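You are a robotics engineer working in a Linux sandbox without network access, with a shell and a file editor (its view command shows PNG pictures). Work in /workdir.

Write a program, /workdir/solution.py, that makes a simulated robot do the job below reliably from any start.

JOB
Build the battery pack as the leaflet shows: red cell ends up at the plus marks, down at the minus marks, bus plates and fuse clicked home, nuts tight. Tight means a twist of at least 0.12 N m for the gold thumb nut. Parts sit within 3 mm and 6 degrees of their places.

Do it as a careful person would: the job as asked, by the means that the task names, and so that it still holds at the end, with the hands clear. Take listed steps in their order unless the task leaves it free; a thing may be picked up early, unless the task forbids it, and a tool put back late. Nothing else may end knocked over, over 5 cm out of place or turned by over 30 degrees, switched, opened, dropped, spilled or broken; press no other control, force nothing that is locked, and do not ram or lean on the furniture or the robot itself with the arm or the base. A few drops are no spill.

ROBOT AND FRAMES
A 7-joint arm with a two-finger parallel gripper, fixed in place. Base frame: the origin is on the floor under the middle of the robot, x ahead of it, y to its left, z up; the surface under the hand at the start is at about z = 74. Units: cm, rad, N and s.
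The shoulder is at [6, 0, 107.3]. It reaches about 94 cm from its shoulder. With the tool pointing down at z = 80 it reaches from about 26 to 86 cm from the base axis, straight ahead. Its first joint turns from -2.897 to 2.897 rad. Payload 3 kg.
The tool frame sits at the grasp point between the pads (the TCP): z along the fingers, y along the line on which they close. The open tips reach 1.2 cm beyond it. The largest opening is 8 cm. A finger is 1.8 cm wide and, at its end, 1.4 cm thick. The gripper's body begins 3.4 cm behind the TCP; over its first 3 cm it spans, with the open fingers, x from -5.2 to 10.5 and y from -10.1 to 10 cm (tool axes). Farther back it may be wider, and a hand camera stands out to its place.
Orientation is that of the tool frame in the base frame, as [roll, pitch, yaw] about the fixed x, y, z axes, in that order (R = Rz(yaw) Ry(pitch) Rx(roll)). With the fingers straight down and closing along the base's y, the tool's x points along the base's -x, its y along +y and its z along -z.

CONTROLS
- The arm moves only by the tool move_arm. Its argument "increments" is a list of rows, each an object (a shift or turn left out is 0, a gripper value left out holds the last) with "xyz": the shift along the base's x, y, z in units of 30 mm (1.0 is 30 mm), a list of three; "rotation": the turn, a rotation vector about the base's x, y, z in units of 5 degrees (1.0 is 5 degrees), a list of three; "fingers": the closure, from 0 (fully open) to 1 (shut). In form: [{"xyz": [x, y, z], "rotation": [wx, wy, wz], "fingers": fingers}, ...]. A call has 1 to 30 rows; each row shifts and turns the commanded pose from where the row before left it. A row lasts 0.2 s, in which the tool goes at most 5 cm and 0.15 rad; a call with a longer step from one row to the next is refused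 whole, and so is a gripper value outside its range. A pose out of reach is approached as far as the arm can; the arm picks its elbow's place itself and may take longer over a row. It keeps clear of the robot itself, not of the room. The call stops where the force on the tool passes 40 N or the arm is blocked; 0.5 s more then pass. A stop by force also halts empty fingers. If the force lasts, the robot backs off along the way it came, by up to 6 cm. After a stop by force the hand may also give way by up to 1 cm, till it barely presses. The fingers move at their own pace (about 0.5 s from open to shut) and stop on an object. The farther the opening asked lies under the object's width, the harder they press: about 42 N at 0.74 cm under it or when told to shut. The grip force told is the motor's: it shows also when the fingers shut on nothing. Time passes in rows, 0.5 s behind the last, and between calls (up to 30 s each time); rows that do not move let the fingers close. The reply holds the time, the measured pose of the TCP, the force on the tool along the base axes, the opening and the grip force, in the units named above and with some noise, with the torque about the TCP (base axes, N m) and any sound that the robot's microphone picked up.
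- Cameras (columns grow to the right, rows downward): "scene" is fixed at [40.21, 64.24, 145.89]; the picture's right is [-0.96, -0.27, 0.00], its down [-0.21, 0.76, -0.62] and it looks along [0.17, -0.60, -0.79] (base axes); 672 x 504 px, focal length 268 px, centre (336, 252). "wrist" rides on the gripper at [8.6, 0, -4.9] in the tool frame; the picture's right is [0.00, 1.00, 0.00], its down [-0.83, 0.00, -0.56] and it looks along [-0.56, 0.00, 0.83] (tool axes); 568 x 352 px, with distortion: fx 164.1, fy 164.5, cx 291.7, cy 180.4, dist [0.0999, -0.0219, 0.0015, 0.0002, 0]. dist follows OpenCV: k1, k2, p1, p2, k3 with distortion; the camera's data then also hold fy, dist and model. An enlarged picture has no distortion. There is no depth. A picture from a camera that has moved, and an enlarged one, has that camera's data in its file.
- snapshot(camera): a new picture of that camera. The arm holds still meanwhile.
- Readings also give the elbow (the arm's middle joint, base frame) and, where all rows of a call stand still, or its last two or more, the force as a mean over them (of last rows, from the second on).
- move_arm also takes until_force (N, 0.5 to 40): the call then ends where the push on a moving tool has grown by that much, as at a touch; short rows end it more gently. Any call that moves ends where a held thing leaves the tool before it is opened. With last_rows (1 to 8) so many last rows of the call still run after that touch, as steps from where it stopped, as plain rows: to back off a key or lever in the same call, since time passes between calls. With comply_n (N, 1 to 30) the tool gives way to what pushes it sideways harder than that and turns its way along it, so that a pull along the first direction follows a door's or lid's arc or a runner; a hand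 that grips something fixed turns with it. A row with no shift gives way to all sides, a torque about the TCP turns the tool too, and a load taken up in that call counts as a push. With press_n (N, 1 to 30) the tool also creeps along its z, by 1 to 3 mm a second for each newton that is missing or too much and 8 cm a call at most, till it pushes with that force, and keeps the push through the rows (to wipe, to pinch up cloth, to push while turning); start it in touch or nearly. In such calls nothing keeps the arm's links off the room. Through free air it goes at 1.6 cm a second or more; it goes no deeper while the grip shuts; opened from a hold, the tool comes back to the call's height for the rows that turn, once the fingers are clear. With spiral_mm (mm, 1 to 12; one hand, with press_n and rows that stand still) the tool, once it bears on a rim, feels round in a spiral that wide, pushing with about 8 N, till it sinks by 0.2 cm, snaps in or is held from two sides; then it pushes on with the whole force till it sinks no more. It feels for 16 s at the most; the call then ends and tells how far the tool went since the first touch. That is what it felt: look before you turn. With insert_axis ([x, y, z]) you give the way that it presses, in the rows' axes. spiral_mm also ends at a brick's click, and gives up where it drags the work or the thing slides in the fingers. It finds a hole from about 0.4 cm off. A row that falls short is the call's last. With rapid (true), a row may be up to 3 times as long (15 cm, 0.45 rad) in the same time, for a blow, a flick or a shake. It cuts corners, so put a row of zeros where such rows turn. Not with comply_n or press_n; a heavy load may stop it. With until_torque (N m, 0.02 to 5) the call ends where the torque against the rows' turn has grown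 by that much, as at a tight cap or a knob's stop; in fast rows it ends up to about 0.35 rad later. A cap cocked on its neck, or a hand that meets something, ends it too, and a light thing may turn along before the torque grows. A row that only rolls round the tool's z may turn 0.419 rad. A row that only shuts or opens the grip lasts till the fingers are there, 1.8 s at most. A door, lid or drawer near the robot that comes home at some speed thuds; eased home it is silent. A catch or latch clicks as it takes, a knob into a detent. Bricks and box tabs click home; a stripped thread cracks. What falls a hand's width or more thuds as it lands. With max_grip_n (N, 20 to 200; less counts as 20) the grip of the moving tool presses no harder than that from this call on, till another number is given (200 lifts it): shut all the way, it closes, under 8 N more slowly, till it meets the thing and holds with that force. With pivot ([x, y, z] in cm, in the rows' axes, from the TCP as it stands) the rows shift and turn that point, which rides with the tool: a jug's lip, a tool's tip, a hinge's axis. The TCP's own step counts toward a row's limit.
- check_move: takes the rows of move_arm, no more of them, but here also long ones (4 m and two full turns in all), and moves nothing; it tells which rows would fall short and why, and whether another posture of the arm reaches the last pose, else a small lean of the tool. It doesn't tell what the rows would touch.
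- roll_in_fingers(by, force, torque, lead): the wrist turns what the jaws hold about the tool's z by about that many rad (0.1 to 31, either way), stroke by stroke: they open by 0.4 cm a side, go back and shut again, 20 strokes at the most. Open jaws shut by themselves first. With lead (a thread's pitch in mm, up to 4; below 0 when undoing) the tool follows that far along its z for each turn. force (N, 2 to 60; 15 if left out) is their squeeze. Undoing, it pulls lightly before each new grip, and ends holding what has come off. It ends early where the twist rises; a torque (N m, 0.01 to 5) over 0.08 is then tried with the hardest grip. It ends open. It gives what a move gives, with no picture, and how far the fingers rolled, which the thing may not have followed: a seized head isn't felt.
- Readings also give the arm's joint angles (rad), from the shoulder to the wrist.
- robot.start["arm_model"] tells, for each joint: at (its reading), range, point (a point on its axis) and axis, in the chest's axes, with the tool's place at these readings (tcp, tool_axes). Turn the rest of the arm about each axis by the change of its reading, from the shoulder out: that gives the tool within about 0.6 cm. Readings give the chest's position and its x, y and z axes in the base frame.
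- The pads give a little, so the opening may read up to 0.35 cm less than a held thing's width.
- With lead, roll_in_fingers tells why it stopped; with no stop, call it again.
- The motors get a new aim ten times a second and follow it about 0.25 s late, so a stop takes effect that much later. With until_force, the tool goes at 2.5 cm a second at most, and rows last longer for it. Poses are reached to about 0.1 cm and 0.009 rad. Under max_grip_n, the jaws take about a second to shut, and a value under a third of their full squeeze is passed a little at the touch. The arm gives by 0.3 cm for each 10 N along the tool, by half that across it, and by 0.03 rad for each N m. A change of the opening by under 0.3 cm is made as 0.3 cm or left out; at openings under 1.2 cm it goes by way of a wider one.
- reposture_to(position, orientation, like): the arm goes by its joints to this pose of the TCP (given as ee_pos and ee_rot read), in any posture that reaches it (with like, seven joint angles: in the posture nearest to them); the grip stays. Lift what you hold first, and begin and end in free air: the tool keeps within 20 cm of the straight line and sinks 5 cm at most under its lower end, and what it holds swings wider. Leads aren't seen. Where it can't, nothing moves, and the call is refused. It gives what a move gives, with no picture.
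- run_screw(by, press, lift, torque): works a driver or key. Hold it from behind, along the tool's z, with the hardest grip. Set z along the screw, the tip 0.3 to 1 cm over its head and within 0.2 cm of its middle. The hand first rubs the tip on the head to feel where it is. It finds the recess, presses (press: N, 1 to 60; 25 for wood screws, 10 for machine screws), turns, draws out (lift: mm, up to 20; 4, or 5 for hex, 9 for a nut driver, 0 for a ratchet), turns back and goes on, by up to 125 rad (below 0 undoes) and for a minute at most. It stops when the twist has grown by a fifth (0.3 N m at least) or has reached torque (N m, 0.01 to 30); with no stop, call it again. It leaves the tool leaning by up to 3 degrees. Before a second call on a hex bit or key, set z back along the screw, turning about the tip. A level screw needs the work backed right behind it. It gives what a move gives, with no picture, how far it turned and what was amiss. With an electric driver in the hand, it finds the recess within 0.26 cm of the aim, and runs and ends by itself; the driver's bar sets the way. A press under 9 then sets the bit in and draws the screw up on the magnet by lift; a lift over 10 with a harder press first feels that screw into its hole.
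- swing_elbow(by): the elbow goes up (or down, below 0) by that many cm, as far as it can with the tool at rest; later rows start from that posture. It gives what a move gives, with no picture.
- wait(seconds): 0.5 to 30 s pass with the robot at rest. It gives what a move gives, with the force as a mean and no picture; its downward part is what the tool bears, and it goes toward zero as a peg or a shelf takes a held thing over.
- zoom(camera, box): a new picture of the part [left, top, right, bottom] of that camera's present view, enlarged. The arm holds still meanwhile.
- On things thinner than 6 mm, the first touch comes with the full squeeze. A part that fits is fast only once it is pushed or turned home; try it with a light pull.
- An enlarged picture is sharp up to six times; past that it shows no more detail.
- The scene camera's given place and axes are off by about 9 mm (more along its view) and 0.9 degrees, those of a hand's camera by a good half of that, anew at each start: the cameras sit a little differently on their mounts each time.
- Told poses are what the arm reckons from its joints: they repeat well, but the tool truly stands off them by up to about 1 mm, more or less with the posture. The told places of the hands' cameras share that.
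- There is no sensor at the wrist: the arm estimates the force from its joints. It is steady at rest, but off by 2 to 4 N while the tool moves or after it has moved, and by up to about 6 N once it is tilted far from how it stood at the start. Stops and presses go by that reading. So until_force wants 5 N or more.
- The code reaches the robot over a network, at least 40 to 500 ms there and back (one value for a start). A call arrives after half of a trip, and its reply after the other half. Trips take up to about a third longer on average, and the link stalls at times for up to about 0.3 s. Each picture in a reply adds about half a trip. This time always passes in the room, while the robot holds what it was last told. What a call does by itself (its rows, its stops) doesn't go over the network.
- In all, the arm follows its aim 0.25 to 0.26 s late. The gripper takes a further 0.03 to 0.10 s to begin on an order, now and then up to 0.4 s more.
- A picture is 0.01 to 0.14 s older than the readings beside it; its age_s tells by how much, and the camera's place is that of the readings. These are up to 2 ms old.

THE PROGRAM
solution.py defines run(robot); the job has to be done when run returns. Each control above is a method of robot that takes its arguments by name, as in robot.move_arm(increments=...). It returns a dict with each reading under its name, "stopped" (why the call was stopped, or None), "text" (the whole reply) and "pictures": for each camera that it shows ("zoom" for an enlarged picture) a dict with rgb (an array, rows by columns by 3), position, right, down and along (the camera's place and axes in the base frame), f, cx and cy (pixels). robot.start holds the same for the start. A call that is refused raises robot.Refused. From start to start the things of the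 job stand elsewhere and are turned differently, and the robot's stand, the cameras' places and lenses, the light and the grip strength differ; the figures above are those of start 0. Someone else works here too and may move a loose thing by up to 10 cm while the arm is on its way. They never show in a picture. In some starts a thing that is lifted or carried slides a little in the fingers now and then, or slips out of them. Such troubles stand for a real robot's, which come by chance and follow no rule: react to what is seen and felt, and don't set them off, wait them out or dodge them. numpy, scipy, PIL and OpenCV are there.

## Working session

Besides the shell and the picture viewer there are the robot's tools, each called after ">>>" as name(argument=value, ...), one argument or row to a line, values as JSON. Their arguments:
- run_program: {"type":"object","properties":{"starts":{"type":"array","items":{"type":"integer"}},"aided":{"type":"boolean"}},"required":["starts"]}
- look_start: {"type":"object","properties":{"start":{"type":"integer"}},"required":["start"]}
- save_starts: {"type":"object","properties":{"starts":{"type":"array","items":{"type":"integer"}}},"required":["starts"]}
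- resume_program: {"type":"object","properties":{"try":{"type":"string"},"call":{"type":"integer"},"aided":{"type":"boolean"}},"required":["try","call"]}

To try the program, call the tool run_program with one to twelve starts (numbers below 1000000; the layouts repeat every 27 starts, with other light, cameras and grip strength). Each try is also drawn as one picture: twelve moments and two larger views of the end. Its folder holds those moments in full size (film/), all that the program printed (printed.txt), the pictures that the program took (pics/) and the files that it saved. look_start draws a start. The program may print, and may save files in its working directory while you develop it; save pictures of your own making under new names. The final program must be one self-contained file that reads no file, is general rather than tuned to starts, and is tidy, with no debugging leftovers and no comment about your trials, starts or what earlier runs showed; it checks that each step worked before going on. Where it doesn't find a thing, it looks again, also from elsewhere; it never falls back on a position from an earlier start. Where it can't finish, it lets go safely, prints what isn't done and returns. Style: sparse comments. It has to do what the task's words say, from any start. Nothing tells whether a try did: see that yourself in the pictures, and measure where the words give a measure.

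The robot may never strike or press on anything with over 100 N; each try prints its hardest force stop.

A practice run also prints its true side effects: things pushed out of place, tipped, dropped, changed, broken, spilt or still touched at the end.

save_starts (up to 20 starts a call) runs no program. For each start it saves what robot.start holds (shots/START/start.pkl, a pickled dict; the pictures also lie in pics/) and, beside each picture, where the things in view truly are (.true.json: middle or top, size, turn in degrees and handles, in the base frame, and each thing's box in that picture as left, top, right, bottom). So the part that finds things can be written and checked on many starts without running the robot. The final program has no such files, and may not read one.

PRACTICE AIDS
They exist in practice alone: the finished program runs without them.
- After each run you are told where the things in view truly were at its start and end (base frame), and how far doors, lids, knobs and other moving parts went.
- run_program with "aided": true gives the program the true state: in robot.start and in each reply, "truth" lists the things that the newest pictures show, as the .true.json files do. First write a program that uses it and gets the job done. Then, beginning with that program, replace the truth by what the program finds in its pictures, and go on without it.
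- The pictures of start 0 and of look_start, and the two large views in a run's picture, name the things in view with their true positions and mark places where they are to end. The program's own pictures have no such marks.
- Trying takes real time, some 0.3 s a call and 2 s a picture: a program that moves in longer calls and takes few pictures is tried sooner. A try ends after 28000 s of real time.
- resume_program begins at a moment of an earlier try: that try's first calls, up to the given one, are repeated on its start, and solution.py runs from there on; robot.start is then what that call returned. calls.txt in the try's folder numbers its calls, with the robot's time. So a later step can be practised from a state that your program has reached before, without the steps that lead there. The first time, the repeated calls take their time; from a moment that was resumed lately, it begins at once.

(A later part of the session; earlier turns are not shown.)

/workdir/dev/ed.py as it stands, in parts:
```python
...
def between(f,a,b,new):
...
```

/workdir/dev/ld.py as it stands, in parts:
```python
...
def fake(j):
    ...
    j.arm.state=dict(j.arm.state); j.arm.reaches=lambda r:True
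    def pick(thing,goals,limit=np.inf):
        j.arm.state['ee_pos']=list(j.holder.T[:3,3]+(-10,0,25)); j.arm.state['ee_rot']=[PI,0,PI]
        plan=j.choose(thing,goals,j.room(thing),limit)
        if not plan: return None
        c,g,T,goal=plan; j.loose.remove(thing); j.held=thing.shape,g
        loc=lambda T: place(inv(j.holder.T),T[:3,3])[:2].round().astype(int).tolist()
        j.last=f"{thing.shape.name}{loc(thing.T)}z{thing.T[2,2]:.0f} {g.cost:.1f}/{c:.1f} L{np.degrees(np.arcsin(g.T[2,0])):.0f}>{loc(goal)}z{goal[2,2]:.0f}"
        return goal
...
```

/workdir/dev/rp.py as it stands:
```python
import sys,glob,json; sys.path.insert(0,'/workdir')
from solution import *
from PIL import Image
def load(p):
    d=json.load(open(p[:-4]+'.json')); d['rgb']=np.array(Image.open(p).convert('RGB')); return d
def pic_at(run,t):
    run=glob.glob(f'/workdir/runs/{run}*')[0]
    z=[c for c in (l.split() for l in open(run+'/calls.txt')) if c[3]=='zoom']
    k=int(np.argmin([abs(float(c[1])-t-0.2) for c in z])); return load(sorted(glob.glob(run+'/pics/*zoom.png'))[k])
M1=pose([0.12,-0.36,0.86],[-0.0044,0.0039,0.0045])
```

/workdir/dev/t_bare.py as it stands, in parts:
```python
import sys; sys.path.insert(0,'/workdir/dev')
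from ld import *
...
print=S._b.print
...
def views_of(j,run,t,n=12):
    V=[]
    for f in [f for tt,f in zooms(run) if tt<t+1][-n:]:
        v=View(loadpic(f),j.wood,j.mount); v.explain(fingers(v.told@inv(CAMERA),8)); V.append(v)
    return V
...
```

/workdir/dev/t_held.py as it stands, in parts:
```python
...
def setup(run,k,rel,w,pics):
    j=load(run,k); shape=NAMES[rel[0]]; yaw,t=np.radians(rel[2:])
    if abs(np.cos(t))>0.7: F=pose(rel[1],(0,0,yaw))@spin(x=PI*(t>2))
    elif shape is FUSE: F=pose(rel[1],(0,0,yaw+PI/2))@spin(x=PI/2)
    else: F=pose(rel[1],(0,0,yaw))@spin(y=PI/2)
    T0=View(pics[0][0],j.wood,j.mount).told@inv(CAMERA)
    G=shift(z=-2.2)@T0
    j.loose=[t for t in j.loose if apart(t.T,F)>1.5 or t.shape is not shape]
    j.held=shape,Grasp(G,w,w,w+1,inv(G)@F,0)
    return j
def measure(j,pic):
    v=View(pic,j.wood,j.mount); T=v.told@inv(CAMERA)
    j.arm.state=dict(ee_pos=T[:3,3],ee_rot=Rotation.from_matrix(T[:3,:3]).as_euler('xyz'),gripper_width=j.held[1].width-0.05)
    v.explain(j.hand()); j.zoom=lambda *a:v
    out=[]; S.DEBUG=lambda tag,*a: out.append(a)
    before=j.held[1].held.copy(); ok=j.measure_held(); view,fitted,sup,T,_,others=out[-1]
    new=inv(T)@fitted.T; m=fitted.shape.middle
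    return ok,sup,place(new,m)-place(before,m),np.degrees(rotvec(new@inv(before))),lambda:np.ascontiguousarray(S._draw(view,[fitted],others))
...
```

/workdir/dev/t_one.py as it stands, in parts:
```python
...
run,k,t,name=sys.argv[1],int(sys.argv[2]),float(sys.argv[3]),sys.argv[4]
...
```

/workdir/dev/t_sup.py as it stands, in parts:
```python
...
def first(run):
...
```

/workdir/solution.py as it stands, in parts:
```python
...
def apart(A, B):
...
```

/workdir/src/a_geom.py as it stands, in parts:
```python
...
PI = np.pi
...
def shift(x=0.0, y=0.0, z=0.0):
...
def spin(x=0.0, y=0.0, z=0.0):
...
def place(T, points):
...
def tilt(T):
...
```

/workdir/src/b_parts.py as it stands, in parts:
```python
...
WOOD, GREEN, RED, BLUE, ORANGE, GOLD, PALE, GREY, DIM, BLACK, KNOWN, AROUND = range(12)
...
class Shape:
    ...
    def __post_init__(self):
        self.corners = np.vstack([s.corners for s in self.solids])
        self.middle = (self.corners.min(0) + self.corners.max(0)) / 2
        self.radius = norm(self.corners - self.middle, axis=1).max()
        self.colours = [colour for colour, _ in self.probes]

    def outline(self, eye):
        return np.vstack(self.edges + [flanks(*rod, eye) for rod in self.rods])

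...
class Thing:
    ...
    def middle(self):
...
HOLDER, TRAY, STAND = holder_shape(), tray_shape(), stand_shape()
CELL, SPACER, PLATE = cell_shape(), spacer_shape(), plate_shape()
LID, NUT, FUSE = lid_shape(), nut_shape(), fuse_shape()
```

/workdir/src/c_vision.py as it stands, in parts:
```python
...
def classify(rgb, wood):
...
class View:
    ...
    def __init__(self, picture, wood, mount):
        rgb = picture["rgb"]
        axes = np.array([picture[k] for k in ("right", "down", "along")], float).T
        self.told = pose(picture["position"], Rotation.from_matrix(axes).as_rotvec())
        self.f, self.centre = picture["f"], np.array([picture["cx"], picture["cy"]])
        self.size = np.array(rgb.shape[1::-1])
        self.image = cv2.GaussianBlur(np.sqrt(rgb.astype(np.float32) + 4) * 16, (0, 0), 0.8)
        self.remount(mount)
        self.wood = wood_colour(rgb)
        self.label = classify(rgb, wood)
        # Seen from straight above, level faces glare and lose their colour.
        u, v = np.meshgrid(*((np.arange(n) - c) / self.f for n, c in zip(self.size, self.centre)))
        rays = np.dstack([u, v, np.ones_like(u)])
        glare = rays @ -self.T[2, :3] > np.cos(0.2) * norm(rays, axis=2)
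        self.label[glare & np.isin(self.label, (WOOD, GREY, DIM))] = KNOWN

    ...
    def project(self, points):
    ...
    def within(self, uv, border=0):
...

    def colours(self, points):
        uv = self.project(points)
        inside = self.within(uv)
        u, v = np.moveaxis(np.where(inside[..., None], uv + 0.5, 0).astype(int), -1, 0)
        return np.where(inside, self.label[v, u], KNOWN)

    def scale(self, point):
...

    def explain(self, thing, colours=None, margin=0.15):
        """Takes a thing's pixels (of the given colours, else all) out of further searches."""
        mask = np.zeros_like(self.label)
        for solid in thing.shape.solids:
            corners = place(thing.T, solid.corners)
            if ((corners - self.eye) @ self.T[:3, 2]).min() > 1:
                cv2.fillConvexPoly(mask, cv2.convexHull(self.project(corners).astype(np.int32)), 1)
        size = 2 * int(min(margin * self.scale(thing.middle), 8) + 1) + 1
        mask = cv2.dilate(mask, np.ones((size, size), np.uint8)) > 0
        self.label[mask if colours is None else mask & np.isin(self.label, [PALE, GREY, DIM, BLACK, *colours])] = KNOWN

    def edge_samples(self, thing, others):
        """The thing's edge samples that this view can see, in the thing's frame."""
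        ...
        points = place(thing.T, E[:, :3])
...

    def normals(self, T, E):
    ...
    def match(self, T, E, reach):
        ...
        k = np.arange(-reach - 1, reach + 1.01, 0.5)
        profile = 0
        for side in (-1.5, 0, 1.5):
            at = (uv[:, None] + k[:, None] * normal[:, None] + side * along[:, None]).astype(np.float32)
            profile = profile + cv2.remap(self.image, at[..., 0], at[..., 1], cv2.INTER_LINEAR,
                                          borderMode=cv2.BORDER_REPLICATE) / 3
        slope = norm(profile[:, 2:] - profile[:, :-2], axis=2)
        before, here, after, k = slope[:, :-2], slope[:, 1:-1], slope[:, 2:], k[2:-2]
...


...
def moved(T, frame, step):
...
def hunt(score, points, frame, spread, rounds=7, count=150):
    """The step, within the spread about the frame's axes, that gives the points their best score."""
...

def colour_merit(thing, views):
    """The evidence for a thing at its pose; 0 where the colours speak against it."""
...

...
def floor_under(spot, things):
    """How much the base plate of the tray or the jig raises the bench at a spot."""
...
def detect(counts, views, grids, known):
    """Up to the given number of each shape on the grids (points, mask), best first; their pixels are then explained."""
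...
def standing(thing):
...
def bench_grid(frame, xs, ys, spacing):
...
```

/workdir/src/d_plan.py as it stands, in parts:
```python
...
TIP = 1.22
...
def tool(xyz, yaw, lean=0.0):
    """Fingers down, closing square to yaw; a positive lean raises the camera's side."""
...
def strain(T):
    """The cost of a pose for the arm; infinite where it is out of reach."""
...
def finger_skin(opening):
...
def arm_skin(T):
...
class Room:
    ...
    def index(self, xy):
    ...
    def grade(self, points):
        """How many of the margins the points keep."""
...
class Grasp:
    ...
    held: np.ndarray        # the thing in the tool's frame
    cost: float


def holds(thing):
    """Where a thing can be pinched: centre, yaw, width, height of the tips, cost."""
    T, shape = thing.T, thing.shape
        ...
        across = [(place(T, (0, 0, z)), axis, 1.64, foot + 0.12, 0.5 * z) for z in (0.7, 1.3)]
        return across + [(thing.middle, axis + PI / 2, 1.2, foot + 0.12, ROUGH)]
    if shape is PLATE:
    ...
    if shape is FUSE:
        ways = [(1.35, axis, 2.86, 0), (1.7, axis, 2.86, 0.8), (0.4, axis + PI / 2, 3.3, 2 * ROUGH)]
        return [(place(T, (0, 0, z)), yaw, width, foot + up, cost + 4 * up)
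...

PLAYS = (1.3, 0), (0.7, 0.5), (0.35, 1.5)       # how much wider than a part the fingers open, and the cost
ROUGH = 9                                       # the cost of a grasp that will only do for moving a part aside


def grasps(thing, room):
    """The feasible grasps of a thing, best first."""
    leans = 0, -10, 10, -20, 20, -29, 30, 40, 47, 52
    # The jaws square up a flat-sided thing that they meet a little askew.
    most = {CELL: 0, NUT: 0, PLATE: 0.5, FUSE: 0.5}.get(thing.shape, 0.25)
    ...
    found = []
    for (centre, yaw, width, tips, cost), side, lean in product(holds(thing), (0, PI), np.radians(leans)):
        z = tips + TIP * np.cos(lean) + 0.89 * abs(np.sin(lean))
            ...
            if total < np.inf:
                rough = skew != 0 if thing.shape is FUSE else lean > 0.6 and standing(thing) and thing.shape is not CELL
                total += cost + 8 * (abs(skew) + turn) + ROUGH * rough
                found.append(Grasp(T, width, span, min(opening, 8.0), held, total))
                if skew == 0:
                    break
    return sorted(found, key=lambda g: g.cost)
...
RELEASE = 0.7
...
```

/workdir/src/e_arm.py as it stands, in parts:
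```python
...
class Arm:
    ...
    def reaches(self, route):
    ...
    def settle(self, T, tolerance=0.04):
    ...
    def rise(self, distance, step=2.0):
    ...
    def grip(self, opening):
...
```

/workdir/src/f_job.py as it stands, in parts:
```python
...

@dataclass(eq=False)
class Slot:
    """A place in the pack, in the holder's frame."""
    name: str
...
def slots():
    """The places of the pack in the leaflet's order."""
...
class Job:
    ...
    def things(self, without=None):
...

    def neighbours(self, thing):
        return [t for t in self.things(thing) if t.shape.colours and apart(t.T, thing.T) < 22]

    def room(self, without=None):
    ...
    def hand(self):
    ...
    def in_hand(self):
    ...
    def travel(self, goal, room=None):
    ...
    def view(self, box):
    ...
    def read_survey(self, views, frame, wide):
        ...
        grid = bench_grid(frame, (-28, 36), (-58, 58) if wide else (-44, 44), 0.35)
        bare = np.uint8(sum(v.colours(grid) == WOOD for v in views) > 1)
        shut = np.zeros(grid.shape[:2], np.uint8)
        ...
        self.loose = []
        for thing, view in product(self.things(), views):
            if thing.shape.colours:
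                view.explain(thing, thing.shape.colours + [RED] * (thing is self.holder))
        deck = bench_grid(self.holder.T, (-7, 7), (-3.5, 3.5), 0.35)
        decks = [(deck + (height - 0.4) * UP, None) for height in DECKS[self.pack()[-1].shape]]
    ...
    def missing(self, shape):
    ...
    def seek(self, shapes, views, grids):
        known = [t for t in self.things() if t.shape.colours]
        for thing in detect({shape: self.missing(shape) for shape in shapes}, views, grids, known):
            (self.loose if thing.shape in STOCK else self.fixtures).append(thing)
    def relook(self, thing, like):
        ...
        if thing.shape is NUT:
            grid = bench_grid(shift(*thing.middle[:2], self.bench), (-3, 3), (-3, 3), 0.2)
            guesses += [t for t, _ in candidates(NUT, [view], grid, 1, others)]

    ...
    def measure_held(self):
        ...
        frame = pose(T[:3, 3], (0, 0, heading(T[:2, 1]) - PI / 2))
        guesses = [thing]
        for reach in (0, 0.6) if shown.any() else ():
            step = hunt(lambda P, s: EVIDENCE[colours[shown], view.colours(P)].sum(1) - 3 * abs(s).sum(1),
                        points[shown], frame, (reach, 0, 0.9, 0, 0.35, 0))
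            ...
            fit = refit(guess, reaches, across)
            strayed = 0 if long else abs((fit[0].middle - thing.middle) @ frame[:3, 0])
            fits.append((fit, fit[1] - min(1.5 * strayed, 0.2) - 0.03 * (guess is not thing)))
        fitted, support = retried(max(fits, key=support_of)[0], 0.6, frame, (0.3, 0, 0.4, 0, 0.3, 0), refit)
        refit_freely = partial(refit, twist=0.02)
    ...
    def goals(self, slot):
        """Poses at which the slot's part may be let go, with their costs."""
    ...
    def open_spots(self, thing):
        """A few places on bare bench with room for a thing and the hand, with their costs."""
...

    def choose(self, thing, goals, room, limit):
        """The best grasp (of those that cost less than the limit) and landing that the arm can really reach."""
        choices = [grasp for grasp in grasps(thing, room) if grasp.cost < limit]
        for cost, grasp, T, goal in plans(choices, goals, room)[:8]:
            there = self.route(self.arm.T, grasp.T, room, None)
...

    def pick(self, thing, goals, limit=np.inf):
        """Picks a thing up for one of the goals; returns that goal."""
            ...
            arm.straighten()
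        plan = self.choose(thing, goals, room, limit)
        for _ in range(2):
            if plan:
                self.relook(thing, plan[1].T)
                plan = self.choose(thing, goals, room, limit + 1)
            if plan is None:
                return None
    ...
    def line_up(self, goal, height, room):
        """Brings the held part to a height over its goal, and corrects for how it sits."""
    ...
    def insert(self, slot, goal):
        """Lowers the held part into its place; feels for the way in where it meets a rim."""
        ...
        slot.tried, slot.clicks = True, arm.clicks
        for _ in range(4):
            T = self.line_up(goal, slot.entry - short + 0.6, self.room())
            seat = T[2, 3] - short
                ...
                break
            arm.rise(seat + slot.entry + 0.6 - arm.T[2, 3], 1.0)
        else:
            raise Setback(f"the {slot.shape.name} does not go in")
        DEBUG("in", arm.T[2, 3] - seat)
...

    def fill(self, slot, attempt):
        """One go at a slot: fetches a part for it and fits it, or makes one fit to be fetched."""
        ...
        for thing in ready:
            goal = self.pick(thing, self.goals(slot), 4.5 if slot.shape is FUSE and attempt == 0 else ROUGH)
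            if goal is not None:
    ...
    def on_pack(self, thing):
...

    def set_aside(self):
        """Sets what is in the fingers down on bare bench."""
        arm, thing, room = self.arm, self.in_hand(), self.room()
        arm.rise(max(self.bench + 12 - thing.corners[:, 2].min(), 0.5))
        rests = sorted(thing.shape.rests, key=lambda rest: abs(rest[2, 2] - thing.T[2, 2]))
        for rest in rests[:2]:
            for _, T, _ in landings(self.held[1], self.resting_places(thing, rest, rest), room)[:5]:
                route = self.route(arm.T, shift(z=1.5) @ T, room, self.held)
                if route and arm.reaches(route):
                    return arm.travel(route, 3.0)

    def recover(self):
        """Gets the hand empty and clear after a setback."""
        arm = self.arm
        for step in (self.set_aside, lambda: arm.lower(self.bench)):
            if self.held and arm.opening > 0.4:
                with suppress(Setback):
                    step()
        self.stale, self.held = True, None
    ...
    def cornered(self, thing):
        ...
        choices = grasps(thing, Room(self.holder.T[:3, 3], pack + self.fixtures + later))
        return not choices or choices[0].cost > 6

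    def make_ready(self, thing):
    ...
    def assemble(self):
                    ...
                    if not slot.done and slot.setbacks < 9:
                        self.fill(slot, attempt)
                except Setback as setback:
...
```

View /tmp/m.png

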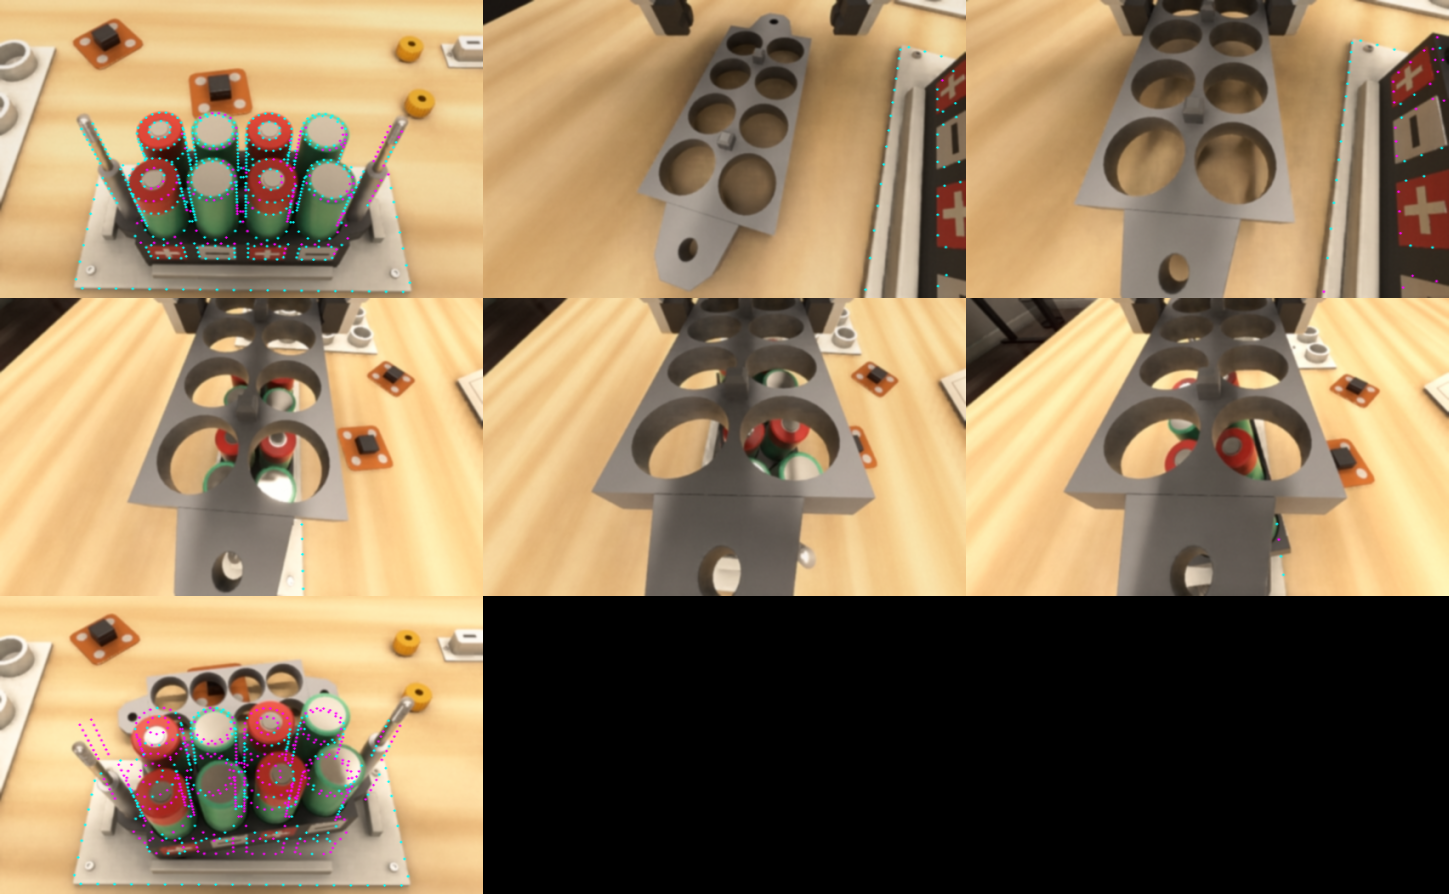

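```bash
cd /workdir; cp -r src /tmp/src_v2; cat dev/ed.py; python3 - <<'E'
def sub(p,old,new):
    s=open(p).read(); assert s.count(old)==1,(p,old,s.count(old)); open(p,'w').write(s.replace(old,new))
V,P,J='src/c_vision.py','src/d_plan.py','src/f_job.py'
# bare bench, also where washed out
sub(V,'''        self.label = classify(rgb, wood)
''','''        self.label = classify(rgb, wood)
        self.bare = (self.label == WOOD) | (self.label == KNOWN) & (rgb[..., 2] < 235)
''')
sub(V,'''    def colours(self, points):
        uv = self.project(points)
        inside = self.within(uv)
        u, v = np.moveaxis(np.where(inside[..., None], uv + 0.5, 0).astype(int), -1, 0)
        return np.where(inside, self.label[v, u], KNOWN)
''','''    def read(self, layer, points, outside):
        uv = self.project(points)
        inside = self.within(uv)
        u, v = np.moveaxis(np.where(inside[..., None], uv + 0.5, 0).astype(int), -1, 0)
        return np.where(inside, layer[v, u], outside)

    def colours(self, points):
        return self.read(self.label, points, KNOWN)

    def shades(self, uv):
        u, v = np.moveaxis(uv.astype(np.float32), -1, 0)
        return cv2.remap(self.image, u, v, cv2.INTER_LINEAR, borderMode=cv2.BORDER_REPLICATE)
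''')
sub(V,'''        profile = 0
        for side in (-1.5, 0, 1.5):
            at = (uv[:, None] + k[:, None] * normal[:, None] + side * along[:, None]).astype(np.float32)
            profile = profile + cv2.remap(self.image, at[..., 0], at[..., 1], cv2.INTER_LINEAR,
                                          borderMode=cv2.BORDER_REPLICATE) / 3
''','''        across = uv[:, None] + k[:, None] * normal[:, None]
        profile = sum(self.shades(across + side * along[:, None]) for side in (-1.5, 0, 1.5)) / 3
''')
sub(J,"bare = np.uint8(sum(v.colours(grid) == WOOD for v in views) > 1)","bare = np.uint8(sum(v.read(v.bare, grid, False) for v in views) > 1)")
# edge search
sub(V,'''def colour_merit(thing, views):''','''def edge_search(thing, view, others, frame, spread):
    E = view.edge_samples(thing, others)
    if len(E) == 0:
        return thing
    across = 2 * view.normals(thing.T, E)[2]

    def contrast(points, _):
        uv = view.project(points)
        return np.minimum(norm(view.shades(uv + across) - view.shades(uv - across), axis=2), 25).sum(1)

    step = hunt(contrast, place(thing.T, E[:, :3]), frame, spread, count=500)
    return Thing(thing.shape, moved(thing.T, frame, step))


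def colour_merit(thing, views):''')
sub(J,'''        guesses = [thing]
        for reach in (0, 0.6) if shown.any() else ():
''','''        guesses = [thing, edge_search(thing, view, others, frame, (0, 0.12, 0.3, 0, 0.03, 0))]
        for reach in (0, 0.6) if shown.any() else ():
''')
sub(J,'''            strayed = 0 if long else abs((fit[0].middle - thing.middle) @ frame[:3, 0])
            fits.append((fit, fit[1] - min(1.5 * strayed, 0.2) - 0.03 * (guess is not thing)))
''','''            ahead, aside = abs((fit[0].middle - thing.middle) @ frame[:3, :2]) * (not long)
            doubt = min(1.5 * ahead, 0.2) + 2 * max(aside - 0.15, 0) + 0.03 * (guess is not thing)
            fits.append((fit, fit[1] - doubt))
''')
E
./build.sh; python3 dev/t_held.py 031_start26 nut
```

```text
def sub(f,a,b,n=1):
    s=open('/workdir/src/'+f).read(); assert s.count(a)>=1,(f,a)
    if n==1: assert s.count(a)==1,(f,a,s.count(a))
    open('/workdir/src/'+f,'w').write(s.replace(a,b))
def between(f,a,b,new):
    s=open('/workdir/src/'+f).read(); i=s.index(a); j=s.index(b,i+1) if b else len(s)
    open('/workdir/src/'+f,'w').write(s[:i]+new+s[j:])
031_start26 nut L-0 | d092 was 0.92 now 0.92 [-0.0, 0.11, -0.05] [0.0, 0.0, 0.0] | d093 was 0.87 now 0.88 [-0.0, 0.0, 0.0] [-0.0, -0.0, -0.0]
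031_start26 nut L-20 | d098 was 0.71 now 0.94 [-0.04, 0.09, -0.12] [0.0, 0.0, 0.0] | d099 was 0.63 now 0.90 [0.0, -0.0, 0.0] [0.0, 0.0, 0.0]
```

```bash
cd /workdir; (python3 dev/t_held.py '0[123][0-9]_*' 'nut,bus plate,fuse,spacer,lid' > /tmp/h1.txt 2>&1 &) ; (python3 dev/t_held.py '0[23][0-9]_*' 'cell' > /tmp/h2.txt 2>&1 &); sleep 5; python3 - <<'E'
def sub(p,old,new):
    s=open(p).read(); assert s.count(old)==1,(p,old,s.count(old)); open(p,'w').write(s.replace(old,new))
V,P,J='src/c_vision.py','src/d_plan.py','src/f_job.py'
# ranks of grasps
sub(P,'''@dataclass(eq=False)
class Grasp:
''','''# A firm grasp is fit for inserting a part, an awkward one at need, a rough one only for moving it aside.
FIRM, AWKWARD, ROUGH = range(3)


@dataclass(eq=False)
class Grasp:
''')
sub(P,'''    cost: float


def holds(thing):''','''    cost: float
    rank: int


def holds(thing):''')
sub(P,"(thing.middle, axis + PI / 2, 1.2, foot + 0.12, ROUGH)]","(thing.middle, axis + PI / 2, 1.2, foot + 0.12, 9)]")
sub(P,"(0.4, axis + PI / 2, 3.3, 2 * ROUGH)]","(0.4, axis + PI / 2, 3.3, 18)]")
sub(P,'''PLAYS = (1.3, 0), (0.7, 0.5), (0.35, 1.5)       # how much wider than a part the fingers open, and the cost
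ROUGH = 9                                       # the cost of a grasp that will only do for moving a part aside
''','''def rank_of(thing, held, lean, skew, cost):
    shape = thing.shape
    if cost > 9 or (skew if shape is FUSE else lean > 0.6 and standing(thing) and shape is not CELL):
        return ROUGH
    if shape in (SPACER, LID):
        return AWKWARD if skew or abs(lean) > 0.4 or abs(inv(held)[0, 3]) > 2 else FIRM
    return AWKWARD if {NUT: abs(lean) > 0.2, PLATE: abs(lean) > 0.4, FUSE: cost > 4.5}.get(shape) else FIRM


PLAYS = (1.3, 0), (0.7, 0.5), (0.35, 1.5)       # how much wider than a part the fingers open, and the cost
''')
sub(P,'''                rough = skew != 0 if thing.shape is FUSE else lean > 0.6 and standing(thing) and thing.shape is not CELL
                total += cost + 8 * (abs(skew) + turn) + ROUGH * rough
                found.append(Grasp(T, width, span, min(opening, 8.0), held, total))
''','''                total += cost + 8 * (abs(skew) + turn)
                rank = rank_of(thing, held, lean, skew, total)
                found.append(Grasp(T, width, span, min(opening, 8.0), held, total + 9 * (rank == ROUGH), rank))
''')
sub(J,'''    def choose(self, thing, goals, room, limit):
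        """The best grasp (of those that cost less than the limit) and landing that the arm can really reach."""
        choices = [grasp for grasp in grasps(thing, room) if grasp.cost < limit]
''','''    def choose(self, thing, goals, room, worst):
        """The best grasp (of the worst rank allowed or better) and landing that the arm can really reach."""
        choices = [grasp for grasp in grasps(thing, room) if grasp.rank <= worst]
''')
sub(J,"def pick(self, thing, goals, limit=np.inf):","def pick(self, thing, goals, worst=ROUGH):")
sub(J,"plan = self.choose(thing, goals, room, limit)\n","plan = self.choose(thing, goals, room, worst)\n")
sub(J,"plan = self.choose(thing, goals, room, limit + 1)\n","plan = self.choose(thing, goals, room, worst)\n")
sub(J,"goal = self.pick(thing, self.goals(slot), 4.5 if slot.shape is FUSE and attempt == 0 else ROUGH)","goal = self.pick(thing, self.goals(slot), worst)")
sub(J,"def fill(self, slot, attempt):","def fill(self, slot, worst):")
sub(J,"self.fill(slot, attempt)","self.fill(slot, AWKWARD if attempt % 3 == 2 else FIRM)")
sub(J,"        return not choices or choices[0].cost > 6\n","        return not any(grasp.rank == FIRM and grasp.cost < 6 for grasp in choices)\n")
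E
grep -n "ROUGH" src/*.py
```

```text
src/d_plan.py:170:FIRM, AWKWARD, ROUGH = range(3)
src/d_plan.py:229:        return ROUGH
src/d_plan.py:256:                found.append(Grasp(T, width, span, min(opening, 8.0), held, total + 9 * (rank == ROUGH), rank))
src/f_job.py:441:    def pick(self, thing, goals, worst=ROUGH):
```

```bash
cd /workdir; python3 - <<'E'
import sys; sys.path.insert(0,'dev')
from ed import *
V,P,J='c_vision.py','d_plan.py','f_job.py'
sub(P,"foot + 0.12, 9)]","foot + 0.12, ROUGH_COST)]")
sub(P,"3.3, 18)]","3.3, 2 * ROUGH_COST)]")
sub(P,"FIRM, AWKWARD, ROUGH = range(3)\n","FIRM, AWKWARD, ROUGH = range(3)\nROUGH_COST = 9\n")
between(P,"def rank_of(","    if shape in (SPACER, LID):\n        return AWKWARD",'''def rank_of(shape, held, lean, skew, cost):
    if cost >= ROUGH_COST:
        return ROUGH
''')
between(P,"                total += cost + 8 * (abs(skew) + turn)\n","                if skew == 0:",'''                rough = skew != 0 if thing.shape is FUSE else lean > 0.6 and standing(thing) and thing.shape is not CELL
                total += cost + 8 * (abs(skew) + turn) + ROUGH_COST * rough
                rank = rank_of(thing.shape, held, lean, skew, total)
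                found.append(Grasp(T, width, span, min(opening, 8.0), held, total, rank))
''')
sub(P,'''def grasps(thing, room):
    """The feasible grasps of a thing, best first."""
    leans = 0, -10, 10, -20, 20, -29, 30, 40, 47, 52
''','''def grasps(thing, room):
    """The feasible grasps of a thing, best first."""
''')
sub(P,"product(holds(thing), (0, PI), np.radians(leans))","product(holds(thing), (0, PI), LEANS)")
sub(P,"PLAYS = (1.3, 0)","LEANS = np.radians([0, -10, 10, -20, 20, -29, 30, 40, 47, 52])\nPLAYS = (1.3, 0)")
between(J,"    def set_aside(self):","    def recover(self):",'''    def set_aside(self):
        """Carries what is in the fingers to bare bench, as near to a pose of rest as the hand can hold it."""
        arm, thing, room, grasp = self.arm, self.in_hand(), self.room(), self.held[1]
        arm.rise(max(self.bench + 12 - thing.corners[:, 2].min(), 0.5))
        options = [(50, shift(z=2.5) @ grasp.T)]
        for (cost, spot), yaw, lean in product(self.open_spots(thing), np.arange(12) * PI / 6, LEANS):
            T = tool((0, 0, 0), yaw, lean)
            load = Thing(thing.shape, T @ grasp.held)
            lowest = min(load.corners[:, 2].min(), place(T, finger_skin(grasp.width))[:, 2].min())
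            T[:3, 3] = spot - (*load.middle[:2], lowest - 0.1)
            tipped = min(abs(tilt(load.T) - tilt(rest)) for rest in thing.shape.rests)
            options.append((cost + 20 * tipped + room.cost(T, grasp.width, grasp.width + RELEASE), shift(z=1.5) @ T))
        for cost, T in sorted(options, key=lambda o: o[0])[:12]:
            route = cost < np.inf and self.route(arm.T, T, room, self.held)
            if route and arm.reaches(route):
                return arm.travel(route, 3.0)

''')
sub(J,'''        for _ in range(4):
            T = self.line_up(goal, slot.entry - short + 0.6, self.room())''','''        for _ in range(2):
            T = self.line_up(goal, slot.entry - short + 0.6, self.room())''')
sub(J,'''                break
            arm.rise(seat + slot.entry + 0.6 - arm.T[2, 3], 1.0)
''','''                break
            if slot.shape in (SPACER, LID):
                # Canted on a post it would lift the holder, unless it is first let settle.
                arm.grip(arm.opening + 0.5)
                arm.grip(0)
            arm.rise(seat + slot.entry + 0.6 - arm.T[2, 3], 1.0)
''')
# explaining
between(V,"    def explain(self","    def edge_samples",'''    def explain(self, thing):
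        """Takes a thing's pixels out of further searches, but for colours that are not its own there."""
        size = 2 * int(min(0.15 * self.scale(thing.middle), 8) + 1) + 1
        for solid, colours in zip(thing.shape.solids, thing.shape.palettes):
            corners = place(thing.T, solid.corners)
            if ((corners - self.eye) @ self.T[:3, 2]).min() > 1:
                mask = np.zeros_like(self.label)
                cv2.fillConvexPoly(mask, cv2.convexHull(self.project(corners).astype(np.int32)), 1)
                mask = cv2.dilate(mask, np.ones((size, size), np.uint8)) > 0
                self.label[mask & np.isin(self.label, colours)] = KNOWN

''')
E
grep -n "explain(" src/*.py; cat /tmp/h1.txt | wc -l
```

```text
src/c_vision.py:88:    def explain(self, thing):
src/c_vision.py:358:                v.explain(thing, thing.shape.colours)
src/f_job.py:109:        view.explain(self.hand())
src/f_job.py:250:                view.explain(thing, thing.shape.colours + [RED] * (thing is self.holder))
src/f_job.py:274:            view.explain(other, other.shape.colours)
49
```

```bash
cd /workdir; python3 - <<'E'
import sys; sys.path.insert(0,'dev')
from ed import *
V,P,J,B='c_vision.py','d_plan.py','f_job.py','b_parts.py'
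between(V,"    def explain(self","    def edge_samples",'''    def explain(self, thing, also=()):
        """Takes a thing's pixels out of further searches, but for colours that it does not have there."""
        size = 2 * int(min(0.15 * self.scale(thing.middle), 8) + 1) + 1
        for solid, palette in zip(thing.shape.solids, thing.shape.palettes):
            corners = place(thing.T, solid.corners)
            if ((corners - self.eye) @ self.T[:3, 2]).min() > 1:
                mask = np.zeros_like(self.label)
                cv2.fillConvexPoly(mask, cv2.convexHull(self.project(corners).astype(np.int32)), 1)
                mask = cv2.dilate(mask, np.ones((size, size), np.uint8)) > 0
                mask[mask] = np.isin(self.label[mask], [PALE, GREY, DIM, BLACK, *palette, *also])
                self.label[mask] = KNOWN

''')
sub(B,'''        self.colours = [colour for colour, _ in self.probes]
''','''        self.colours = [colour for colour, _ in self.probes]
        self.palettes = [self.colours[:1] + [c for c, points in self.probes if any(map(solid.contains, points))]
                         for solid in self.solids]
''')
sub(V,"v.explain(thing, thing.shape.colours)","v.explain(thing)")
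sub(J,"view.explain(self.hand())","view.explain(self.hand(), range(KNOWN))")
sub(J,'''        for thing, view in product(self.things(), views):
            if thing.shape.colours:
                view.explain(thing, thing.shape.colours + [RED] * (thing is self.holder))
''','''        for thing, view in product(self.visible(), views):
            view.explain(thing, [RED] * (thing is self.holder))
''')
sub(J,"view.explain(other, other.shape.colours)","view.explain(other)")
sub(J,'''    def neighbours(self, thing):
        return [t for t in self.things(thing) if t.shape.colours and apart(t.T, thing.T) < 22]
''','''    def visible(self, without=None):
        """The things of known looks, less the plates once the lid is on."""
        covered = any(s.done and s.shape is LID for s in self.slots)
        return [t for t in self.things(without) if t.shape.colours and not (covered and t.shape is PLATE)]

    def neighbours(self, thing):
        return [t for t in self.visible(thing) if apart(t.T, thing.T) < 22]
''')
sub(J,'''        known = [t for t in self.things() if t.shape.colours]
        for thing in detect({shape: self.missing(shape) for shape in shapes}, views, grids, known):''','''        for thing in detect({shape: self.missing(shape) for shape in shapes}, views, grids, self.visible()):''')
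sub(J,'''            grid = bench_grid(shift(*thing.middle[:2], self.bench), (-3, 3), (-3, 3), 0.2)
''','''            foot = thing.corners[:, 2].min() - floor_under(thing.middle, others)
            grid = bench_grid(shift(*thing.middle[:2], foot if self.on_pack(thing) else self.bench), (-3, 3), (-3, 3), 0.2)
''')
E
sed -i 's/v.explain(fingers(v.told@inv(CAMERA),8))/v.explain(fingers(v.told@inv(CAMERA),8),range(KNOWN))/' dev/ld.py dev/t_bare.py; sed -i 's/v.explain(j.hand())/v.explain(j.hand(),range(KNOWN))/; s/Grasp(G,w,w,w+1,inv(G)@F,0)/Grasp(G,w,w,w+1,inv(G)@F,0,0)/' dev/t_held.py; sed -i 's/def pick(thing,goals,limit=np.inf)/def pick(thing,goals,limit=ROUGH)/' dev/ld.py; ./build.sh; python3 -c "
from solution import *
for s in (HOLDER,CELL,LID,PLATE,FUSE,NUT,SPACER,TRAY): print(s.name,s.palettes)"; python3 dev/t_one.py 031_start26 13 1314 nut; wc -l /tmp/h?.txt
```

```text
[0] holder [[9], [9], [9], [9], [9], [9]]
[0] cell [[1, 1, 2]]
[0] lid [[3, 3], [3], [3, 9], [3, 5]]
[0] bus plate [[4], [4, 9]]
[0] fuse [[4, 4], [4, 7], [4, 7]]
[0] nut [[5, 5], [5]]
[0] spacer [[7, 7], [7], [7], [7]]
[0] tray [[7], [7, 7], [7, 7], [7, 7], [7, 7], [7, 7], [7, 7], [7, 7], [7, 7]]
    [4.67, -0.14, 9.58] yaw 0 tilt 0 4 1.34 -> [4.73, -0.04, 9.58] yaw 0 tilt 0 0.6 0.72
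    [5.17, 0.4, 9.58] yaw 0 tilt 0 4 1.08 -> [4.97, 0.09, 9.58] yaw 0 tilt 0 0.69 0.72
    [4.89, 0.03, 10.78] yaw 0 tilt 180 4 1.26 -> [4.9, 0.07, 10.78] yaw 0 tilt 180 0.65 1.05
    [5.19, 0.34, 10.78] yaw 0 tilt 180 4 1.26 -> [4.95, 0.09, 10.95] yaw 0 tilt 174 0.68 1.23
    [4.35, -0.44, 10.43] yaw 2 tilt 90 4 1.42 -> [4.35, -0.39, 10.43] yaw 2 tilt 90 0.79 1.11
    [4.74, -0.72, 10.43] yaw 59 tilt 90 4 1.29 -> [4.87, -0.71, 10.43] yaw 59 tilt 90 0.53 1.19
    [5.28, 0.59, 10.43] yaw -173 tilt 90 4 1.4 -> [5.38, 0.45, 10.43] yaw -173 tilt 90 0.95 1.1
    [4.31, 0.54, 10.43] yaw -99 tilt 90 4 1.44 -> [4.26, 0.57, 10.21] yaw -97 tilt 74 0.71 0.65
    [4.59, -0.12, 10.43] yaw -26 tilt 90 5 1.23 -> [4.31, -0.28, 10.33] yaw -17 tilt 88 0.79 0.91
    [5.51, -0.46, 10.43] yaw 76 tilt 90 5 1.43 -> [5.43, -0.6, 10.43] yaw 76 tilt 90 0.64 0.66
    [5.04, 0.87, 10.43] yaw -142 tilt 90 5 1.33 -> [4.85, 0.73, 10.23] yaw -139 tilt 77 0.68 0.88
    [4.81, 0.76, 10.43] yaw -105 tilt 90 5 1.46 -> [4.53, 0.72, 10.19] yaw -108 tilt 79 0.62 0.74
    [4.35, -0.43, 10.43] yaw 3 tilt 90 4 1.44 -> [4.38, -0.39, 10.43] yaw 3 tilt 90 0.77 1.16
    [4.88, -0.55, 10.43] yaw 40 tilt 90 4 1.41 -> [4.8, -0.67, 10.43] yaw 40 tilt 90 0.59 1.0
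    [5.28, 0.56, 10.43] yaw -180 tilt 90 4 1.33 -> [5.39, 0.44, 10.43] yaw -180 tilt 90 0.94 1.19
    [4.44, 0.56, 10.43] yaw -104 tilt 90 4 1.46 -> [4.42, 0.68, 10.11] yaw -103 tilt 72 0.69 0.84
    [4.89, -0.39, 10.88] yaw 0 tilt 0 4 0.94 -> [4.72, -0.34, 10.88] yaw 0 tilt 0 0.42 0.0
    [5.09, -0.07, 12.08] yaw 0 tilt 180 4 0.99 -> [5.37, 0.14, 12.27] yaw 0 tilt 173 0.49 0.0
    [5.17, -0.84, 11.73] yaw 56 tilt 90 4 0.92 -> [5.07, -0.84, 11.73] yaw 56 tilt 90 0.42 0.0
    [5.22, -0.73, 11.73] yaw 74 tilt 90 4 0.9 -> [5.37, -0.76, 11.73] yaw 74 tilt 90 0.47 0.0
    [5.35, 0.03, 11.73] yaw 167 tilt 90 4 0.88 -> [5.48, 0.22, 11.73] yaw 167 tilt 90 0.49 0.0
    [4.6, 0.41, 11.73] yaw -86 tilt 90 4 0.79 -> [4.6, 0.55, 11.73] yaw -86 tilt 90 0.48 0.0
    [4.17, -0.72, 11.73] yaw -12 tilt 90 4 0.84 -> [4.46, -0.61, 11.73] yaw -12 tilt 90 0.5 0.0
    [5.29, -0.82, 11.73] yaw 95 tilt 90 4 0.96 -> [5.38, -0.73, 11.73] yaw 95 tilt 90 0.43 0.0
    [5.35, 0.03, 11.73] yaw 167 tilt 90 4 0.88 -> [5.47, 0.23, 11.73] yaw 167 tilt 90 0.51 0.0
    [4.95, 0.57, 11.73] yaw -128 tilt 90 4 0.96 -> [5.46, 0.56, 12.06] yaw -133 tilt 87 0.52 0.0
    [4.22, -0.19, 11.73] yaw -48 tilt 90 4 0.59 -> [4.46, -0.32, 11.72] yaw 148 tilt 91 0.51 0.0
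    [5.16, -0.84, 11.73] yaw 55 tilt 90 4 0.92 -> [5.07, -0.84, 11.73] yaw 55 tilt 90 0.43 0.0
    [5.34, 0.02, 11.73] yaw 167 tilt 90 4 0.87 -> [5.48, 0.24, 11.73] yaw 167 tilt 90 0.5 0.0
    [4.52, 0.48, 11.73] yaw -105 tilt 90 4 0.77 -> [4.42, 0.67, 11.73] yaw -105 tilt 90 0.5 0.0
9.63938045501709
[5.39, 0.44, 10.43] yaw -180 tilt 90 0 [] 0
  103 /tmp/h1.txt
  105 /tmp/h2.txt
  208 total
```

```bash
cd /workdir; python3 - <<'E'
import sys; sys.path.insert(0,'/workdir/dev')
from ld import *
print=S._b.print
j=load('031_start26',13); j.loose=[t for t in j.loose if t.shape is not NUT]
th=Thing(NUT,j.holder.T@shift(5.39,0.44,10.43)@spin(z=PI)@spin(y=PI/2))
print(place(inv(j.holder.T),th.middle), place(inv(j.holder.T),th.corners).min(0),place(inv(j.holder.T),th.corners).max(0))
room=j.room(); 
for c,yaw,w,tips,cost in holds(th):
  for side in (0,PI):
    T=tool((*c[:2],tips+TIP),yaw+side); P=place(T,finger_skin(w+0.35)); i,k=room.index(P[:,:2]).T; bad=P[:,2]<room.maps[0][i,k]+0.072
    print(w,round(strain(T),2),room.grade(P),room.grade(arm_skin(T)),place(inv(j.holder.T),P[bad])[:3].round(2).tolist(),room.maps[0][i,k][bad][:3]-j.bench)
print(len(grasps(th,room)))
print(NUT.rests[2], j.slots[13].done)
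E
```

```text
[ 4.79  0.44 10.43] [ 4.19       -0.41328319  9.57671681] [ 5.39        1.29328319 11.28328319]
1.64 0.11 1 4 [] []
1.64 0.27 1 4 [] []
1.64 0.11 1 4 [] []
1.64 0.27 1 4 [] []
1.2 0.3 0 4 [[3.18, -0.45, 9.7], [3.13, -0.47, 11.11], [3.08, -0.47, 10.81]] [11.15000031 11.15000031 11.15000031]
1.2 0.08 0 4 [[6.01, 0.3, 9.7], [6.23, 0.3, 9.7], [6.45, 0.3, 9.7]] [10.49999878 10.49999878 10.49999878]
14
[[ 2.22044605e-16  0.00000000e+00  1.00000000e+00 -6.00000000e-01]
 [ 0.00000000e+00  1.00000000e+00  0.00000000e+00  0.00000000e+00]
 [-1.00000000e+00  0.00000000e+00  2.22044605e-16  8.50000000e-01]
 [ 0.00000000e+00  0.00000000e+00  0.00000000e+00  1.00000000e+00]] False
```

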